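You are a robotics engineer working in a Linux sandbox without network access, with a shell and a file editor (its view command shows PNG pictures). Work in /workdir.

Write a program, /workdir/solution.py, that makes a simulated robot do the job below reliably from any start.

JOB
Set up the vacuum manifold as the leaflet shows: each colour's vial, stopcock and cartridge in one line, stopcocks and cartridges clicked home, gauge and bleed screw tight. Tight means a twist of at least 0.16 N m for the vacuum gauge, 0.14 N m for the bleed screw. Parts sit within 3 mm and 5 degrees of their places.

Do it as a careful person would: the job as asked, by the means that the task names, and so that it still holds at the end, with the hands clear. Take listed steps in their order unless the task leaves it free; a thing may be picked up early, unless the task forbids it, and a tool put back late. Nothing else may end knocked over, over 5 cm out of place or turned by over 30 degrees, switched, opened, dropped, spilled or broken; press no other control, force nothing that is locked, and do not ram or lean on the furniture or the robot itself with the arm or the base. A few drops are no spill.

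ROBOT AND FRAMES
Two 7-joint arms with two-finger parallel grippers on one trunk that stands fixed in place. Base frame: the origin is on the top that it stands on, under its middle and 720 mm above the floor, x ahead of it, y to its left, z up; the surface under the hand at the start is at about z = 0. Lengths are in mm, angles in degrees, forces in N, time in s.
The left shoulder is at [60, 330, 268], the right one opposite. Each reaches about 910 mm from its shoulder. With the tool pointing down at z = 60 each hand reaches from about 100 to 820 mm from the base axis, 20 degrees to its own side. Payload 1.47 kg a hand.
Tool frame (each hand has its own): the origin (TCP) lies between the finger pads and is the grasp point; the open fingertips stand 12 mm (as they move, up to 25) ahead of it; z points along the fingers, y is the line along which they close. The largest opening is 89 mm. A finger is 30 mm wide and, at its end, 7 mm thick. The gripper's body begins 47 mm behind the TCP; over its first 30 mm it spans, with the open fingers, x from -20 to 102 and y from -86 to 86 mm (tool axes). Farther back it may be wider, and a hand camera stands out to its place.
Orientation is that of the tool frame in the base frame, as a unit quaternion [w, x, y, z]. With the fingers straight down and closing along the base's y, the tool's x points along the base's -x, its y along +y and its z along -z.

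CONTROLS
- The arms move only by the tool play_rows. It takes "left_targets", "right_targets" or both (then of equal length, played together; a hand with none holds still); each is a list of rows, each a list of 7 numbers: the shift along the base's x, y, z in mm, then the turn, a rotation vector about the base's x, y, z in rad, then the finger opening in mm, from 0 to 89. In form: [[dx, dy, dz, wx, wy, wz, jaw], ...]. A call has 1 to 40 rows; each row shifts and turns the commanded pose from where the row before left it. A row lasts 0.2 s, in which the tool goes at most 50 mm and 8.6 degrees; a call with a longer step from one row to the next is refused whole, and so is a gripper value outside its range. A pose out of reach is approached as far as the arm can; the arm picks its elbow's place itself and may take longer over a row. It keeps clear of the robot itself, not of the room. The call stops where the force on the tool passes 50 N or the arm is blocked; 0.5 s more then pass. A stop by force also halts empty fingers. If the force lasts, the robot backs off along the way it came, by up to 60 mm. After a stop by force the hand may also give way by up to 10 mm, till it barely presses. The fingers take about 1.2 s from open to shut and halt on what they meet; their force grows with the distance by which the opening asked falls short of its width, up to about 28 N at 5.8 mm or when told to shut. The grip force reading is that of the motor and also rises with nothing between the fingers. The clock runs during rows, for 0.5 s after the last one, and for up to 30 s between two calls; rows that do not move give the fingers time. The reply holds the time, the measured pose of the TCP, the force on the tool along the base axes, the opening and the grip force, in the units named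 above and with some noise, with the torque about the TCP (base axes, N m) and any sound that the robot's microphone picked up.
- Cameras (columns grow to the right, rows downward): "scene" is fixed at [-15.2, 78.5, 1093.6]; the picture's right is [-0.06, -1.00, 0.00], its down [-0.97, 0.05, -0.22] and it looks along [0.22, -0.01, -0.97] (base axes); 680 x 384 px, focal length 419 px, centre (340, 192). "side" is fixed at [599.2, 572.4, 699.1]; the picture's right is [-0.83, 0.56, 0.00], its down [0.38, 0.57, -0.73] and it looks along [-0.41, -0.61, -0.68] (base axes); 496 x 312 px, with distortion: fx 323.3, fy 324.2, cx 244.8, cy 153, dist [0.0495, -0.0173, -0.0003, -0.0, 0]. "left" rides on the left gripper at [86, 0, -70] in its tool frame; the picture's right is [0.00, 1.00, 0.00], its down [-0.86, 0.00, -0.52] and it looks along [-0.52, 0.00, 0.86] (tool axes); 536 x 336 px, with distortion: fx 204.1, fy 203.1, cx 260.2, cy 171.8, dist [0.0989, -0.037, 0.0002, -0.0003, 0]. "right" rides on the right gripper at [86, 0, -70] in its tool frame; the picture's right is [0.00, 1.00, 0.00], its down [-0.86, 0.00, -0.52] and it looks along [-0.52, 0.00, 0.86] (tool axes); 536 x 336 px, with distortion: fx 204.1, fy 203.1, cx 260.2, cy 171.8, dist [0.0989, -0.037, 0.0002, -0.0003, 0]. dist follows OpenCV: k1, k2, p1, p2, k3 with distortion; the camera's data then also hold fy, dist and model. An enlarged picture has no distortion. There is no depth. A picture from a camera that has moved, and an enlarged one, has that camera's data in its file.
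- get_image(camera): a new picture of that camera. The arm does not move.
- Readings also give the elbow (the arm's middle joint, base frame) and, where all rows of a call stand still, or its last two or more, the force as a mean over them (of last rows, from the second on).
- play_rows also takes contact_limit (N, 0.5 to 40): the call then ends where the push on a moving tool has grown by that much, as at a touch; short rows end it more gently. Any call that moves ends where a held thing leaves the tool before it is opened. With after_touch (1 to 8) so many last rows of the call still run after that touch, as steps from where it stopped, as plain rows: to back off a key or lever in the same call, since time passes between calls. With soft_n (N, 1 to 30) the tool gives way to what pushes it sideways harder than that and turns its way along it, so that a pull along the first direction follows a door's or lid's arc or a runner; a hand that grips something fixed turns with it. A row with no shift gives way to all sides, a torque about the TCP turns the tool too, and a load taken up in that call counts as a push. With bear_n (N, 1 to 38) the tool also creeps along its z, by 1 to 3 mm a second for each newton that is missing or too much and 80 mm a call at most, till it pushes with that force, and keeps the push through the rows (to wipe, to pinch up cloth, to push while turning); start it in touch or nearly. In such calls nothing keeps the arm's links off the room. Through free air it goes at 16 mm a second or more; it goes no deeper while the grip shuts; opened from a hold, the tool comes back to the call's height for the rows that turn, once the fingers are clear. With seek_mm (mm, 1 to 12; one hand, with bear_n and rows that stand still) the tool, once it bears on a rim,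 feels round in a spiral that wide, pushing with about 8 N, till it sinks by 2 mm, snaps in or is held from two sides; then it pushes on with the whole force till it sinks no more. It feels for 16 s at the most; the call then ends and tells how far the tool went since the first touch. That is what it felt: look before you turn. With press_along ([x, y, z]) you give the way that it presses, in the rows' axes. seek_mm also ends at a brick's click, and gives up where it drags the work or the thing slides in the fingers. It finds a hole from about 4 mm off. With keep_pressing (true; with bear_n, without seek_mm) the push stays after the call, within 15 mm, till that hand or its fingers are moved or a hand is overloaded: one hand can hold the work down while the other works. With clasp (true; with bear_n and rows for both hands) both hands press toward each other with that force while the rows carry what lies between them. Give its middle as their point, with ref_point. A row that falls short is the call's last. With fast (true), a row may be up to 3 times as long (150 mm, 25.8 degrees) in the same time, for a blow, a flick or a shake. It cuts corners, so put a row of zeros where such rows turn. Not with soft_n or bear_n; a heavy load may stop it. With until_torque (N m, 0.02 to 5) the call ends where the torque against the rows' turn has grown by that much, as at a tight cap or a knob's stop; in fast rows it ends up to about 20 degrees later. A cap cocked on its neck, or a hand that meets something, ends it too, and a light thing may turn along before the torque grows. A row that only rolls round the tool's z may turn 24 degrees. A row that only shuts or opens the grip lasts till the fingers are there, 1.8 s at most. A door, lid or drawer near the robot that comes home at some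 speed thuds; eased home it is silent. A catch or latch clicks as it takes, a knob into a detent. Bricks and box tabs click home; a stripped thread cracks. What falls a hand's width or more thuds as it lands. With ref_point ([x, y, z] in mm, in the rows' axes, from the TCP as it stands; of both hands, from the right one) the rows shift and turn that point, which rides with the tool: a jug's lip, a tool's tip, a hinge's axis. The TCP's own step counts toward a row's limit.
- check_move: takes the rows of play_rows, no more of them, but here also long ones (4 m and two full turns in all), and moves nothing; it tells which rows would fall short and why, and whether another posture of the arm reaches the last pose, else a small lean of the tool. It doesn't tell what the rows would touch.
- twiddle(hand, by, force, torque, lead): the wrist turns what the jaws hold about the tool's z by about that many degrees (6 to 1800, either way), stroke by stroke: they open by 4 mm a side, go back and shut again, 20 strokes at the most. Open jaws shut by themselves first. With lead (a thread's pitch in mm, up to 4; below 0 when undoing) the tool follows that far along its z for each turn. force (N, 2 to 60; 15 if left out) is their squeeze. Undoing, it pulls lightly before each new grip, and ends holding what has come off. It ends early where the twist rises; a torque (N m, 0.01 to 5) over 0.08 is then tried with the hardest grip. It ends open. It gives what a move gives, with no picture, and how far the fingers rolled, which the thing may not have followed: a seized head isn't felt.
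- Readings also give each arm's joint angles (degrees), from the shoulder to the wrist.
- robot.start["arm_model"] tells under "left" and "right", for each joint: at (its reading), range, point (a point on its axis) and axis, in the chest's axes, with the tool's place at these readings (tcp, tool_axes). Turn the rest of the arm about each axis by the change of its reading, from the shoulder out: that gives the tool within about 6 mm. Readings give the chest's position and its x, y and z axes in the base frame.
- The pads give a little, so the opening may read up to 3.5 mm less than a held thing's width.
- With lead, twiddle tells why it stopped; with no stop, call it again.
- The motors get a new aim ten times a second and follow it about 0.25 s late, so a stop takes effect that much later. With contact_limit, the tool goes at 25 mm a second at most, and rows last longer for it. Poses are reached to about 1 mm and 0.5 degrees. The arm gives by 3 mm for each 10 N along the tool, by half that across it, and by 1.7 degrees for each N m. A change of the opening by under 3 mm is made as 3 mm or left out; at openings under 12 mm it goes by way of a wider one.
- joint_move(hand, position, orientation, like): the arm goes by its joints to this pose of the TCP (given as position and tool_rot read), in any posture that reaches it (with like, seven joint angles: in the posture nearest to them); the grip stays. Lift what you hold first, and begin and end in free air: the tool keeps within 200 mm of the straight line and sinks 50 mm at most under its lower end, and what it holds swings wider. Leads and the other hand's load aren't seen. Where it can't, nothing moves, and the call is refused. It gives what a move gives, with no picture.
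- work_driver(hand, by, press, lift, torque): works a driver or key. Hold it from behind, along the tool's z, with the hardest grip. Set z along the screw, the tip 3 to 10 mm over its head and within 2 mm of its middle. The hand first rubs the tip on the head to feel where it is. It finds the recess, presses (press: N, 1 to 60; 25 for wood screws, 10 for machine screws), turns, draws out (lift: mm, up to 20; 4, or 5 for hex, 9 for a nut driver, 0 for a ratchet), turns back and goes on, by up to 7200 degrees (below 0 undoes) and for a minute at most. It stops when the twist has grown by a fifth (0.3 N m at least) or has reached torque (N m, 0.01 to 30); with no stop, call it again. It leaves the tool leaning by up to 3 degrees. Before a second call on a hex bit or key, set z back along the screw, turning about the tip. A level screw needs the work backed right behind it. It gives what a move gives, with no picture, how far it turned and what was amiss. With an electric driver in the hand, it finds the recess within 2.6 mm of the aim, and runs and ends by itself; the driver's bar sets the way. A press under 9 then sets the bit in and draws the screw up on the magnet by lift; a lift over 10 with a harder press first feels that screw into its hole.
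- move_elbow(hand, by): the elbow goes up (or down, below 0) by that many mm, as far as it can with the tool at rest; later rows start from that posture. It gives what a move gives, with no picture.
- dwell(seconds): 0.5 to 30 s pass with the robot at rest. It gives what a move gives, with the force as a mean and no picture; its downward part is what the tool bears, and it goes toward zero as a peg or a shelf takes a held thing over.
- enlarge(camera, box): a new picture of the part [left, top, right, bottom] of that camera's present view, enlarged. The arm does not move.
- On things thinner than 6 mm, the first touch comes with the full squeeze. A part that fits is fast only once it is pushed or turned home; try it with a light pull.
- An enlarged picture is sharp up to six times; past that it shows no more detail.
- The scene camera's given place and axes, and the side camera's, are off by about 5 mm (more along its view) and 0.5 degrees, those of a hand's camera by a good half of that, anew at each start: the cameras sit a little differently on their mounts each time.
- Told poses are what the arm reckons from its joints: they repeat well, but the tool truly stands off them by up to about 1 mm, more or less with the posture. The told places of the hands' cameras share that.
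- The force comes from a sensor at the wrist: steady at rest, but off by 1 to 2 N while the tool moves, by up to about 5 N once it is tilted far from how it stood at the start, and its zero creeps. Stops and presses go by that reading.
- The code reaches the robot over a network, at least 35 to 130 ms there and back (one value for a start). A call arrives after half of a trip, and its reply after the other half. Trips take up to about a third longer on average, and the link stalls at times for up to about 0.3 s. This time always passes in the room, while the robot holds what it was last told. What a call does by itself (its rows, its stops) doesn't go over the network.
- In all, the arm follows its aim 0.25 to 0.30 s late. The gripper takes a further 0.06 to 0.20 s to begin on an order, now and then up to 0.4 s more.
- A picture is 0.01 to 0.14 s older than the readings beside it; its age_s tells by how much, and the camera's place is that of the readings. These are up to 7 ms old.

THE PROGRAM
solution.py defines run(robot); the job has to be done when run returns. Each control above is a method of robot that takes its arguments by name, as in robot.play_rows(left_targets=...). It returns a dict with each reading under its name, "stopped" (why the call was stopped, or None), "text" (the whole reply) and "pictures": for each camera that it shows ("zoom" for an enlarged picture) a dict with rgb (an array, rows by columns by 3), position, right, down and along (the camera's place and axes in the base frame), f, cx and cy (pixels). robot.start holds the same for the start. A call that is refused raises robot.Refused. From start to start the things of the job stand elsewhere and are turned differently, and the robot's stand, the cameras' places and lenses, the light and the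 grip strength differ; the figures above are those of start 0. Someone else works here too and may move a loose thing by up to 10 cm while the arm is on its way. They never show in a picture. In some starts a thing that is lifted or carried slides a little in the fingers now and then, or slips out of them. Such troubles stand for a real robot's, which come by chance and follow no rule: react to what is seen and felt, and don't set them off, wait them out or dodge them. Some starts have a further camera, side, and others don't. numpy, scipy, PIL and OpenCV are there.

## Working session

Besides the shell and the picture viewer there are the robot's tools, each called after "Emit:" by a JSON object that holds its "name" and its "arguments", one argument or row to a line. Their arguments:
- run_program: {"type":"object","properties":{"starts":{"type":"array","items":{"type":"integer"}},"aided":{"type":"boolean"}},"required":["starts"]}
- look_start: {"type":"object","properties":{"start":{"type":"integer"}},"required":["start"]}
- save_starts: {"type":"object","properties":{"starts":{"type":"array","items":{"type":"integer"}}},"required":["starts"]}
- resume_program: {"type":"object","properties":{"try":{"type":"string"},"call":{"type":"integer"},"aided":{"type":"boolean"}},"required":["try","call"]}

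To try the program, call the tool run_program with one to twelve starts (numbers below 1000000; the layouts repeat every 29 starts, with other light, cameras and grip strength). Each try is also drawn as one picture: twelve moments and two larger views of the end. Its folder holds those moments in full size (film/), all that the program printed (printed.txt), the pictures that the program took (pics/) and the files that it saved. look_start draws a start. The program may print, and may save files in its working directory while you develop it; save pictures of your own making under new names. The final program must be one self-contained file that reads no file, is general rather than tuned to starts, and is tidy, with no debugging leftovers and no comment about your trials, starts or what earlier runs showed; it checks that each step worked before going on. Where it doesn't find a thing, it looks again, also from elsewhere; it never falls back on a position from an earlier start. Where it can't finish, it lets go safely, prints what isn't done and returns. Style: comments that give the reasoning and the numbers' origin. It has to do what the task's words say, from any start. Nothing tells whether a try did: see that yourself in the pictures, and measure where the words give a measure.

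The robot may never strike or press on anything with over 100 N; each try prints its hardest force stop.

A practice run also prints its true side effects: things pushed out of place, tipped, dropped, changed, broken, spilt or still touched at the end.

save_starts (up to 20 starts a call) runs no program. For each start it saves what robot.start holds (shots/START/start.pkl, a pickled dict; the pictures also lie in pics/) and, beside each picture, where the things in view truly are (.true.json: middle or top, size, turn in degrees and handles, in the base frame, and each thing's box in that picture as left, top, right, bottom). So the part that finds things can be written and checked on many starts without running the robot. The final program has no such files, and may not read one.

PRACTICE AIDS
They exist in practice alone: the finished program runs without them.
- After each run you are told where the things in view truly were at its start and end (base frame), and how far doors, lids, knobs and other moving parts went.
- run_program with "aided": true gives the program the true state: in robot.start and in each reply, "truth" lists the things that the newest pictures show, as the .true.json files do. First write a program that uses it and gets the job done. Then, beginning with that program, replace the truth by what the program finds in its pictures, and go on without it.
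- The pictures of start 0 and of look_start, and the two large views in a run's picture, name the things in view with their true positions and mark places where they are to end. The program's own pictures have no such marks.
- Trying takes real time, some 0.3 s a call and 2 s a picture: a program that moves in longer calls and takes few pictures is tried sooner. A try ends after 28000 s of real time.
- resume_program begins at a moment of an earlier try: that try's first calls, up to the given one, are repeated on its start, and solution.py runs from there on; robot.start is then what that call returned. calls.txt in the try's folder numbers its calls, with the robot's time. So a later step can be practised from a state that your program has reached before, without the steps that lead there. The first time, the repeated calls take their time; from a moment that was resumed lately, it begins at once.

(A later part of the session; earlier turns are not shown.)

```bash
cd /workdir && ls runs/021_start113/film | head -20; grep -n "manifold lid" runs/021_start113/log.txt | grep -v "^.*find_line" | cut -c1-200 | sed -n 1,20p; grep -n "" runs/021_start113/calls.txt | sed -n 278,296p | cut -c1-200
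```

```text
00_0s.png
01_45s.png
02_99s.png
03_140s.png
04_201s.png
05_281s.png
06_349s.png
07_515s.png
08_708s.png
09_924s.png
10_1027s.png
11_1164s.png
250:PICK manifold lid left set in cost 1.26 tool [[269.3, 429.6, 45.7] z[-0.208, 0.011, -0.978] x[0.98, -0.05, -0.21]] w 10.0 24.0 grip [[6.4, 31.0, 45.4] z[-0.208, -0.0, -0.978] x[0.98, 0.0, -0.21]] 
256:track manifold lid 0.78 [[265.0, 399.5, 0.0] z[0.0, 0.0, 1.0] x[1.0, -0.06, -0.0]] moved 0.88 pic #184 err [0.0, 0.5, 0.0] tilt 0/0 yaw -3.0
262:SET manifold lid left [[361.3, 205.8, 131.4] z[-0.002, 0.209, -0.978] x[-0.0, -0.98, -0.21]] cost 0.0
270:fit_grip manifold lid 1 0.71 tip,top moved [[-0.05, 0.61, -0.63], [-0.05, 0.84, -0.63]] grip [[5.7, 31.5, 44.6] z[-0.209, 0.008, -0.978] x[0.98, -0.0, -0.21]] pic #195 err [0.9, 0.3, 0.4] tilt 0/0
282:track manifold lid 0.76 [[330.3, 211.1, 86.0] z[0.0, -0.0, 1.0] x[0.0, -1.0, -0.0]] moved 0.93 pic #205 err [0.3, 0.1, 0.0] tilt 0/0 yaw -90.0
283:CONFIRM manifold lid True
334:track manifold lid 0.68 [[330.0, 210.5, 86.0] z[0.0, 0.0, 1.0] x[0.0, -1.0, 0.0]] moved 0.54 pic #245 err [-0.0, -0.5, 0.0] tilt 0/0 yaw -90.0
364:track manifold lid 0.46 [[328.8, 209.5, 86.0] z[0.0, 0.0, 1.0] x[0.0, -1.0, 0.0]] moved 1.54 pic #269 err [-0.2, 0.5, 0.0] tilt 0/0 yaw -90.0
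421:track manifold lid 0.09 [[331.8, 208.9, 86.0] z[-0.0, -0.0, 1.0] x[-0.05, -1.0, -0.0]] moved 2.98 pic #316 err [-34.2, 360.9, 73.0] tilt 0/7 yaw 51.0
440:SETBACK the manifold lid can't be found
449:track manifold lid 0.06 [[329.3, 209.8, 86.0] z[0.0, 0.0, 1.0] x[-0.03, -1.0, 0.0]] moved 0.59 pic #373 err [-36.7, 361.8, 73.0] tilt 0/7 yaw 51.0
468:SETBACK the manifold lid can't be found
538:track manifold lid 0.06 [[329.4, 220.5, 86.0] z[0.0, -0.0, 1.0] x[0.02, -1.0, -0.0]] moved 11.02 pic #475 err [-179.6, 276.5, 76.0] tilt 0/5 yaw -2.0
554:SETBACK the manifold lid can't be found
561:track manifold lid 0.11 [[321.8, 210.0, 86.0] z[-0.0, -0.0, 1.0] x[0.03, -1.0, -0.0]] moved 7.09 pic #529 err [-187.2, 266.0, 76.0] tilt 0/5 yaw -2.0
576:SETBACK the manifold lid can't be found
617:track manifold lid 0.07 [[333.7, 207.9, 86.0] z[0.0, 0.0, 1.0] x[-0.07, -1.0, 0.0]] moved 5.08 pic #608 err [-175.3, 263.9, 76.0] tilt 0/5 yaw -2.0
632:SETBACK the manifold lid can't be found
639:track manifold lid 0.12 [[324.6, 203.3, 86.0] z[0.0, -0.0, 1.0] x[0.04, -1.0, -0.0]] moved 7.5 pic #661 err [-184.4, 259.3, 76.0] tilt 0/5 yaw -2.0
654:SETBACK the manifold lid can't be found
278:278 429.1 s play_rows
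279:279 430.5 s play_rows
280:280 441.9 s play_rows
281:281 443.4 s play_rows
282:282 444.8 s play_rows
283:283 446.2 s play_rows
284:284 447.0 s play_rows
285:285 448.0 s play_rows
286:286 453.1 s joint_move
287:287 453.1 s check_move
288:288 454.0 s play_rows
289:289 456.2 s play_rows
290:290 457.4 s play_rows
291:291 458.5 s play_rows
292:292 460.8 s joint_move
293:293 460.9 s enlarge
294:294 462.7 s joint_move
295:295 462.8 s enlarge
296:296 488.3 s play_rows
```

View /workdir/runs/021_start113/film.png

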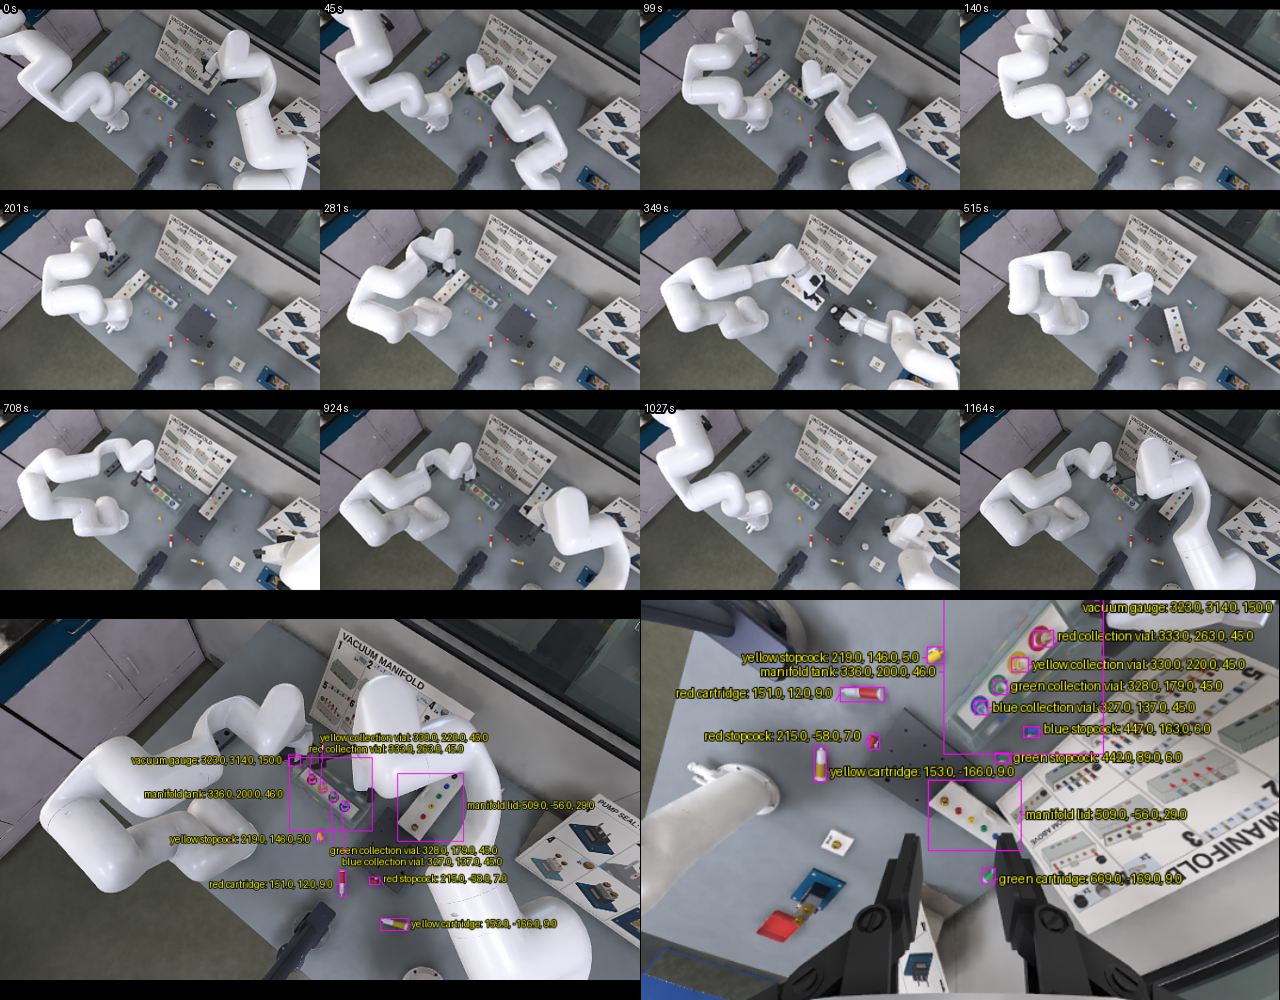

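```bash
cd /workdir; wc -l dev/src/*; cat dev/src/04_robot*
```

```text
   104 dev/src/01_base.py
   234 dev/src/02_shapes.py
   203 dev/src/03_vision.py
   469 dev/src/04_robot.py
   531 dev/src/05_scout.py
   281 dev/src/06_plan.py
   362 dev/src/07_job.py
   104 dev/src/09_dev.py
  2288 total

# ---------------------------------------------------------------------------------------------
# The robot: hands, arms and cameras
# ---------------------------------------------------------------------------------------------

CAMERA_PLACE = np.array([86.3, 0, -70.3])       # in the tool's frame
HAND_SHAPES = {}


def finger_reach(opening):
    """How far the fingertips stand ahead of the TCP; each finger swings on a 55 mm link."""
    return np.sqrt(55 ** 2 - (max(opening - 18, 0) / 2) ** 2) - 29.5


def hand_shape(opening):
    """The hand at this opening in the tool's frame, and points on its surface."""
    opening = round(opening)
    if opening not in HAND_SHAPES:
        pad, tip, knuckle = opening / 2, finger_reach(opening), 56 + 0.34 * opening
        fingers = [Solid((-width, width), sorted((side * inner, side * outer)), (tip - far, tip - near))
                   for side in (-1, 1) for width, inner, outer, near, far in (
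                       (15, pad, pad + 7, 0, 16), (16, pad, pad + 13, 16, 34),
                       (16, pad, pad + 18, 34, 70), (8, pad + 18, pad + 31, 42, 58),
                       (8, pad + 18, knuckle, 58, 95))]
        body = [Solid((-23, 23), (-53, 53), (-80, -47)), Solid((-33, 33), (-54, 54), (-150, -80)),
                Solid((-53, -33), (-20, 20), (-140, -78)),                  # the cable's socket
                Solid((70, 112), (-24, 24), (-104, -50), clear=True),       # the camera
                Solid((33, 70), (-10, 10), (-135, -95), clear=True)]        # and its bracket
        points = np.concatenate([s.surface(7.6) for s in fingers] + [s.surface(16) for s in body])
        HAND_SHAPES[opening] = Shape(*fingers, *body), points
    return HAND_SHAPES[opening]


class Room:
    """What is known to stand on the bench."""

    def __init__(self):
        # The trunk is a foot, a plate and a mast that leans back by 16 degrees.
        self.things = [
            Thing("trunk", Shape(cylinder(46, (0, 90)), Solid((-115, 73), (-33, 33), (84, 110))), frame()),
            Thing("mast", Shape(Solid((-18, 18), (-28, 28), (0, 950))), frame((0, 0, 105), turn(Y, -16)))]

    def distance(self, points, skip=(), within=40):
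        """Each point's distance from the nearest thing, cut off at within."""
        nearest = np.full(points.shape[:-1], float(within))
        for thing in self.things:
            if thing.pose is not None and thing not in skip:
                near = norm(points - thing.middle) < thing.shape.radius + within
                if near.any():
                    nearest[near] = np.minimum(nearest[near], thing.distance(points[near]))
        return nearest


class Camera:
    def __init__(self, arm, lens):
        self.arm, self.lens = arm, lens
        self.size = np.array(lens["rgb"].shape[1::-1])
        self.correction = np.eye(4)     # from its told place to its true one
        self.gains = None

    def balance(self, rgb):
        """Gains that take the colour cast out; the first view is mostly of the blue-grey bench."""
        if self.gains is None:
            bench = np.median(rgb, (0, 1))
            self.gains = np.float32(bench.mean() / bench * (0.94, 1, 1.04))
        return self.gains

    def enlarge(self, middle, zoom):
        size = self.size / zoom
        corner = np.clip(middle - size / 2, 0, self.size - size)
        box = [int(v) for v in (*corner, *(corner + size))]
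        reply = self.arm.robot.enlarge(camera=self.arm.name, box=box)
        keep_truth(reply)  # DEV
        return reply["pictures"]["zoom"]

    def panorama(self):
        """All that lies above the fingers in the picture, at about 1 mm a pixel from 500 mm."""
        return View([self.enlarge(self.size * (u, v), 2.5)
                     for v in (0.2, 0.53) for u in (0.2, 0.5, 0.8)], self)

    def look(self, point, span):
        """A view that is span mm high where the point is."""
        lens, tool = self.lens, self.arm.pose
        mount = frame(CAMERA_PLACE, turn(Y, -31.2) @ turn(Z, 90))
        p = place(inverse(tool @ mount), point)
        flat = p[:2] / max(p[2], 1)
        spread = min(flat @ flat, 2)
        k1, k2 = lens["dist"][:2] if "dist" in lens else (0, 0)
        middle = lens["f"] * flat * (1 + k1 * spread + k2 * spread ** 2) + (lens["cx"], lens["cy"])
        zoom = np.clip(self.size[1] * p[2] / (lens["f"] * span), 1.05, 6)
        return View([self.enlarge(middle, zoom)], self)


def spin(radians, axis):
    return Rotation.from_rotvec(np.multiply.outer(radians, axis)).as_matrix()


class Arm:
    # The links as arm_model gives them, each in the frame of the joint before it, mm.
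    UPPER, FORE, HAND = np.array([[52.5, 0, 293], [-77.5, 0, 342.5], [-76, 0, 246.8]])
    FLIP = np.diag([-1.0, -1, 1])
    # Balls that cover the arm: four from the shoulder to the elbow, four down the forearm, the
    # wrist, and two behind the hand.
    RADII = np.array([72, 62, 62, 72, 55, 50, 48, 48, 56, 46, 44])
    ENDS, END_RADII = np.array([(0, 0, -95), CAMERA_PLACE]), (55, 35)      # the gripper's body and the camera
    HIGH = 100          # joint moves keep the hand this high, over anything small and unnoticed

    def __init__(self, robot, name, room, readings):
        self.robot, self.name, self.room, self.readings = robot, name, room, readings
        model = robot.start["arm_model"][name]
        self.shoulder = np.array(robot.start["chest position"]) + model["point"][0]
        self.side = np.sign(self.shoulder[1])
        self.resting_place = self.shoulder * (1, 1, 0) + (170, self.side * 380, 400)     # out of all views
        self.limits = np.radians(model["range"])
        # Folded farther than this, the shoulder, the elbow or the wrist would meet the arm itself.
        self.limits[1, 0], self.limits[3, 1], self.limits[5, 1] = np.radians([-88, 171, 142])
        # The left arm counts its four rolling joints the other way round.
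        self.signs = np.array([-self.side, 1] * 3 + [-self.side])
        self.base = Thing("base", Shape(cylinder(65, (0, 16)), cylinder(62, (16, 330)),
                                        Solid((-95, 0), (-30, 30), (0, 75))),
                          frame(self.shoulder * (1, 1, 0)))
        room.things.append(self.base)
        self.camera = Camera(self, robot.start["pictures"][name])
        self.opening = min(self.gap, 89)
        self.other = None
        self.load = self.grip = None        # the part in the hand, and its pose in the tool's frame

    # -- readings

    def read(self, key):
        return np.array(self.readings[f"{self.name}_{key}"], float)

    @property
    def pose(self):
        return frame(self.read("position"), Rotation.from_quat(np.roll(self.read("tool_rot"), -1)).as_matrix())

    @property
    def joints(self):
        return np.radians(self.read("joint angles")) * self.signs

    @property
    def gap(self):
        return float(self.read("finger_gap"))

    def call(self, control, **arguments):
        try:
            reply = getattr(self.robot, control)(**arguments)
        except self.robot.Refused as refusal:
            raise NoWay(f"{control} was refused: {refusal}") from None
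        self.readings.update(reply)
        trace(self, control, arguments, reply)  # DEV
        return reply

    # -- kinematics

    def forward(self, q):
        """The tool's pose and the balls' middles, for one posture or many."""
        upper = spin(q[..., 0], Z) @ spin(q[..., 1], Y) @ spin(q[..., 2], Z)
        fore = upper @ spin(q[..., 3], Y)
        hand = fore @ spin(q[..., 4], Z) @ spin(q[..., 5], Y)
        elbow = self.shoulder + upper @ self.UPPER
        wrist = elbow + fore @ self.FORE
        tool = np.tile(np.eye(4), q.shape[:-1] + (1, 1))
        tool[..., :3, :3], tool[..., :3, 3] = hand @ spin(q[..., 6], Z) @ self.FLIP, wrist + hand @ self.HAND
        balls = ([self.shoulder + upper[..., 2] * k for k in (0, 100, 200)] + [elbow]
                 + [wrist - fore[..., 2] * k for k in (300, 225, 150, 75, 0)]
                 + [tool[..., :3, 3] - hand[..., 2] * k for k in (250, 185)])
        return tool, np.stack(balls, -2)

    def solutions(self, tool):
        """All postures for a pose: with the last joint given, the other six follow in closed form."""
        q7 = np.radians(np.arange(-168, 169, 2.0))
        hand = tool[:3, :3] @ self.FLIP @ spin(-q7, Z)
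        span, pivot = tool[:3, 3] - hand @ self.HAND - self.shoulder, hand[:, :, 1]
        a, b = norm(self.UPPER), norm(self.FORE)
        found = []
        with np.errstate(invalid="ignore", divide="ignore"):
            # The elbow's angle follows from the wrist's distance. The forearm then has to lie
            # square to the sixth joint's axis, which leaves two ways.
            q4 = (np.arccos(np.clip((norm(span) ** 2 - a * a - b * b) / (2 * a * b), -1, 1))
                  + np.arctan2(*self.UPPER[::2]) - np.arctan2(*self.FORE[::2]))
            inner = spin(-q4, Y) @ self.UPPER + self.FORE
            flat = span - (span * pivot).sum(1)[:, None] * pivot
            cosine = np.where(norm(span) < a + b - 8, inner[:, 2] / norm(flat), np.nan)[:, None]
            for way, over in itertools.product((1, -1), repeat=2):
                z = cosine * unit(flat) + way * np.sqrt(1 - cosine ** 2) * np.cross(pivot, unit(flat))
                x = (span - inner[:, 2:] * z) / inner[:, :1]
                fore = np.stack([x, np.cross(z, x), z], -1)
                u, w = fore @ spin(-q4, Y), fore.transpose(0, 2, 1) @ hand
                found.append(np.stack([
                    np.arctan2(over * u[:, 1, 2], over * u[:, 0, 2]), over * np.arccos(u[:, 2, 2]),
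                    np.arctan2(over * u[:, 2, 1], -over * u[:, 2, 0]), q4,
                    np.arctan2(-w[:, 0, 1], w[:, 1, 1]), np.arctan2(-w[:, 2, 0], w[:, 2, 2]), q7], 1))
        q = np.concatenate(found)
        return q[(self.slack(q) > np.radians(5)).all(1)]

    def slack(self, q):
        return np.minimum(q - self.limits[:, 0], self.limits[:, 1] - q)

    def link_clearance(self, q, beside=None):
        """For each posture, how far the links stay from the room, from the arm's own upper part
        and from the other arm, if that one's posture is given."""
        tool, balls = self.forward(q)
        room = self.room.distance(balls, (self.base, self.load), 100) - self.RADII
        column = self.base.distance(balls[:, 6:]) - self.RADII[6:]
        ends = tool[:, None, :3, 3] + self.ENDS @ tool[:, :3, :3].transpose(0, 2, 1)
        lower, radii = np.concatenate([balls[:, 7:], ends], 1), np.r_[self.RADII[7:], self.END_RADII]
        own = norm(lower[:, :, None] - balls[:, None, :3]) - radii[:, None] - self.RADII[:3]
        # The controller refuses to bring the hand within 70 mm of the other arm's column.
        gaps = [room.min(1), column.min(1), own.min((1, 2)), (balls[..., 2] - self.RADII).min(1) - 20,
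                (self.other.base.distance(lower) - radii).min(1) - 70]
        if beside is not None:
            tool, others = self.other.forward(beside)
            others, radii = np.r_[others, place(tool, self.ENDS)], np.r_[self.RADII, self.END_RADII]
            gaps.append((norm(balls[:, :, None] - others) - self.RADII[:, None] - radii).min((1, 2)) - 15)
        return np.min(gaps, 0)

    def posture(self, tool, like=None, beside=None):
        """The best clear posture for a pose, or None. Like another, or else the least contorted."""
        q = self.solutions(tool)
        if len(q):
            if like is None:
                cost = self.strain(q) + 0.15 * np.abs(q - self.joints).max(1)
            else:
                cost = norm(q - like)
            q = q[np.argsort(cost)][:150]
            q = q[self.link_clearance(q, beside) > 0]
        return q[0] if len(q) else None

    def strain(self, q):
        """Low with the elbow up, the forearm unrolled and every joint well within its range."""
        tight = np.maximum(0.45 - self.slack(q), 0)
        return 0.6 * q[..., 2] ** 2 + 0.3 * q[..., 4] ** 2 + 4 * (tight ** 2).sum(-1)

    def postures(self, tools, beside=None):
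        """Postures along a short way through these poses, each near the one before; or None."""
        chain = [self.posture(tools[0], None, beside)]
        for tool in tools[1:]:
            if chain[-1] is not None:
                q = self.posture(tool, chain[-1], beside)
                chain.append(q if q is not None and np.abs(q - chain[-1]).max() < 0.9 else None)
        return None if chain[-1] is None else chain

    def outline(self):
        """Points on the hand and on what it holds, in the tool's frame."""
        points = hand_shape(self.gap)[1]
        return np.r_[points, place(self.grip, self.load.shape.surface(12))] if self.load else points

    def bodies(self):
        """The hand and what it holds, where they are now."""
        hand = Thing("hand", hand_shape(self.gap)[0], self.pose)
        return [hand, Thing("load", self.load.shape, hand.pose @ self.grip)] if self.load else [hand]

    def clearance_from(self, points):
        """How far these points stay from this arm as it stands, with its hand and load."""
        gaps = [(norm(points[:, None] - self.forward(self.joints)[1]) - self.RADII).min()]
        if norm(points - self.read("position")).min() < 220:
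            gaps += [body.distance(points).min() for body in self.bodies()]
        return min(gaps)

    # -- moves by the joints

    def sweep(self, q, outline, berth):
        """For each posture in turn: the clearance of the whole arm, and the hand's lowest point."""
        links = self.link_clearance(q, self.other.joints) + 15
        for tool, gap in zip(self.forward(q)[0], links):
            points = place(tool, outline)
            yield min(gap, self.room.distance(points, within=25).min(),
                      self.other.clearance_from(points[::3]) - berth), points[:, 2].min()

    def stations(self, q, rolls):
        """Postures to go by, near this one: raised, drawn in, tucked in high up, and chance ones."""
        tool = self.forward(q)[0]
        outward = (tool[:3, 3] - self.shoulder) * (1, 1, 0)
        found = [self.posture(shifted(tool, rise * Z + draw * (unit(outward) * 380 - outward)), q)
                 for rise in (60, 140, 260) for draw in (0, 0.6)]
        found += [np.array([np.arctan2(outward[1], outward[0]), -0.6, 0, 2.15, 0, 1.59, roll]) for roll in rolls]
        found += list(q + np.random.default_rng(0).normal(0, 0.35, (14, 7)))
        return [v for v in found if v is not None and self.slack(v).min() > 0.05]

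    def route(self, goal, berth):
        """Postures that lead to the goal on straight lines in joint space, or None."""
        start, outline = self.joints, self.outline()
        gaps, lows = zip(*self.sweep(np.array([start, goal]), outline, berth))
        if gaps[1] < 3:
            return None

        def clear(a, b):
            count = int(norm(np.diff(self.forward(np.linspace(a, b, 6))[0][:, :3, 3], axis=0)).sum() / 18
                        + np.abs(b - a).max() / 0.15) + 3
            q = np.linspace(a, b, count)
            q = q[np.argsort(np.abs(np.arange(count) - count / 2) % 4, kind="stable")]
            # An end that lies close to something lowers the demands, but only in its own vicinity.
            away = np.stack([norm(q - start), norm(q - goal)], 1)
            need_gap = np.minimum((np.array(gaps) - 1 + 20 * away).min(1), 14)
            need_low = np.minimum((np.array(lows) - 3 + 60 * away).min(1), self.HIGH)
            return all(gap >= g and low >= h for (gap, low), g, h in
                       zip(self.sweep(q, outline, berth), need_gap, need_low))

        if clear(start, goal):
            return [goal]
        stations = [goal] + [q for end in (start, goal) for q in self.stations(end, (start[6], goal[6])) if clear(q, q)]
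        waiting = set(range(len(stations)))

        def leg(way, k):
            yield norm(stations[k] - way[-1]) + norm(goal - stations[k]) - norm(goal - way[-1]) + 0.3 * (k > 0)
            if k not in waiting or not clear(way[-1], stations[k]):
                return None
            waiting.remove(k)
            way = way + [stations[k]]
            return [leg(way, j) for j in waiting] if k else SimpleNamespace(way=way[1:])

        plan = cheapest(leg([start], k) for k in range(1, len(stations)))
        return plan and plan.way

    def travel(self, goal):
        """Go to a posture. The other arm makes way where it comes near and holds nothing."""
        if not (self.other.load or self.other.parked):
            try:
                return self.take_route(goal, 60)
            except NoWay:
                self.other.park()
        self.take_route(goal)

    def take_route(self, goal, berth=10):
        route = self.route(goal, berth)
        if route is None:
            raise NoWay(f"the {self.name} arm has no clear way")
        for q in route:
            self.swing(q)

    def swing(self, goal):
        """One joint move; in halves where it would stray more than joint_move allows."""
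        start = self.joints
        way = self.forward(np.linspace(start, goal, 9))[0]
        tips = way[:, :3, 3]
        if (norm(tips - np.linspace(tips[0], tips[-1], 9)).max() > 150
                or tips[:, 2].min() < tips[[0, -1], 2].min() - 35):
            self.swing((start + goal) / 2)
            self.swing(goal)
        elif np.abs(goal - start).max() > 0.005:
            try:
                reply = self.call("joint_move", hand=self.name, position=tips[-1].tolist(),
                                  orientation=np.roll(Rotation.from_matrix(way[-1, :3, :3]).as_quat(), 1).tolist(),
                                  like=(np.degrees(goal) * self.signs).tolist())
            except NoWay:
                # Joint moves keep farther from the other arm than rows do: go the same way by rows.
                if not self.reaches(*way[1:]):
                    raise
                return self.glide(*way[1:], step=45)
            if reply["stopped"] or norm(self.pose[:3, 3] - tips[-1]) > 10:
                raise Setback(f"the {self.name} arm was stopped on its way: {reply['stopped']}")

    @property
    def parked(self):
        return norm(self.pose[:3, 3] - self.resting_place) < 20

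    def park(self):
        """Swing out to the arm's own side, if there is a way."""
        options = [self.posture(frame(self.resting_place, pointing_down(yaw))) for yaw in range(0, 360, 45)]
        options = sorted((q for q in options if q is not None), key=lambda q: np.abs(q - self.joints).max() + self.strain(q))
        for q in options[:3]:
            with contextlib.suppress(NoWay):
                if not self.parked:
                    self.take_route(q)

    # -- moves along lines

    def rows(self, *goals, step=25, swivel=7):
        """Rows that lead through these poses, none longer than step or turning more than swivel."""
        rows = []
        for start, goal in zip((self.pose,) + goals, goals):
            shift = goal[:3, 3] - start[:3, 3]
            twist = Rotation.from_matrix(goal[:3, :3] @ start[:3, :3].T).as_rotvec()
            count = int(max(norm(shift) / step, np.degrees(norm(twist)) / swivel)) + 1
            rows += [[*(shift / count).tolist(), *(twist / count).tolist(), float(self.opening)]] * count
        return rows

    def play(self, rows, **options):
        return self.call("play_rows", **{f"{self.name}_targets": rows}, **options)

    def reaches(self, *goals):
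        """Whether the controller can take the tool through these poses on straight lines."""
        rows = self.rows(*goals, step=200, swivel=60)
        return "short" not in self.call("check_move", **{f"{self.name}_targets": rows})["text"]

    def glide(self, *goals, step=25):
        rows = self.rows(*goals, step=step)
        for k in range(0, len(rows), 40):
            reply = self.play(rows[k:k + 40])
            if reply["stopped"]:
                raise Setback(f"the {self.name} hand was stopped: {reply['stopped']}")

    def approach(self, plan):
        """Come down a plan's way as far as its last pose but one, with the other arm well clear."""
        points = np.r_[self.forward(plan.posture)[1], place(plan.way[0], self.outline()[::5])]
        if not self.other.load and self.other.clearance_from(points) < 120:
            self.other.park()
        self.travel(plan.posture)
        if not self.reaches(*plan.way[1::-1]):
            raise NoWay(f"the {self.name} arm can't reach all the way")
        self.glide(plan.way[1])

    def withdraw(self):
        """Leave a tight place, upward or back along the tool, whichever leaves more room."""
        outline, way = self.outline(), [self.pose]

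        def gap(tool):
            return self.room.distance(place(tool, outline)).min()

        while len(way) < 14 and (gap(way[-1]) < 14 or place(way[-1], outline)[:, 2].min() < 50):
            steps = [shifted(way[-1], 14 * unit(Z - k * way[0][:3, 2])) for k in (0, 1, 1000)]
            gaps = [min(gap(step), 8) - 0.3 * k for k, step in enumerate(steps)]
            way.append(steps[np.argmax(gaps)])
        if way[1:]:
            self.glide(*way[1:])

    def feel(self, goal, limit=4):
        """Go gently till something is touched; gives how far from the goal the tool stopped.

        A stop takes 0.25 s to act, so the last 10 mm, where a touch is likely, are taken slowly.
        """
        step = goal[:3, 3] - self.pose[:3, 3]
        last = unit(step) * min(norm(step), 10)
        rows = self.rows(shifted(goal, -last), step=max(4, norm(step) / 30))
        self.play(rows + [[*(last / 6).tolist(), 0, 0, 0, float(self.opening)]] * 6, contact_limit=limit)
        return norm(goal[:3, 3] - self.pose[:3, 3])

    def nudge(self, step):
        self.play([[*np.asarray(step, float).tolist(), 0, 0, 0, float(self.opening)]])

    def press(self, force, unloaded, **options):
        """Creep straight down till the hand bears this force; gives what the replies said."""
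        text = ""
        for _ in range(4):
            reply = self.play([[0, 0, 0, 0, 0, 0, float(self.opening)]] * 10,
                              bear_n=force, press_along=[0, 0, -1], **options)
            text += reply["text"]
            if (self.read("ft_force") - unloaded)[2] > 0.7 * force or reply["stopped"]:
                break
        return text

    def ease(self, unloaded):
        """Take a push off again, or the hand would spring forward on letting go."""
        for _ in range(3):
            force = self.read("ft_force") - unloaded
            if force[2] < 2.5:
                break
            self.nudge((force - Z) * (0.1, 0.1, 0.25))      # a little under the arm's give, in mm per N

    def pull_back(self, unloaded):
        """Rise by about 2 mm; says whether what the hand holds is caught in something.

        The lid weighs 2.7 N, so a screw that lifts one end of it drags the hand down by over 1.3 N.
        """
        self.ease(unloaded)
        start, still = self.pose[2, 3], [0, 0, 0, 0, 0, 0, float(self.opening)]
        for _ in range(8):
            self.play([[0, 0, 1, *still[3:]]] + 3 * [still])
            if (self.read("ft_force") - unloaded)[2] < -0.9:
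                return True
            if self.pose[2, 3] - start > 2:
                break
        return False

    def set_fingers(self, opening):
        self.opening = min(opening, 89)
        self.play([[0, 0, 0, 0, 0, 0, float(self.opening)]])
```

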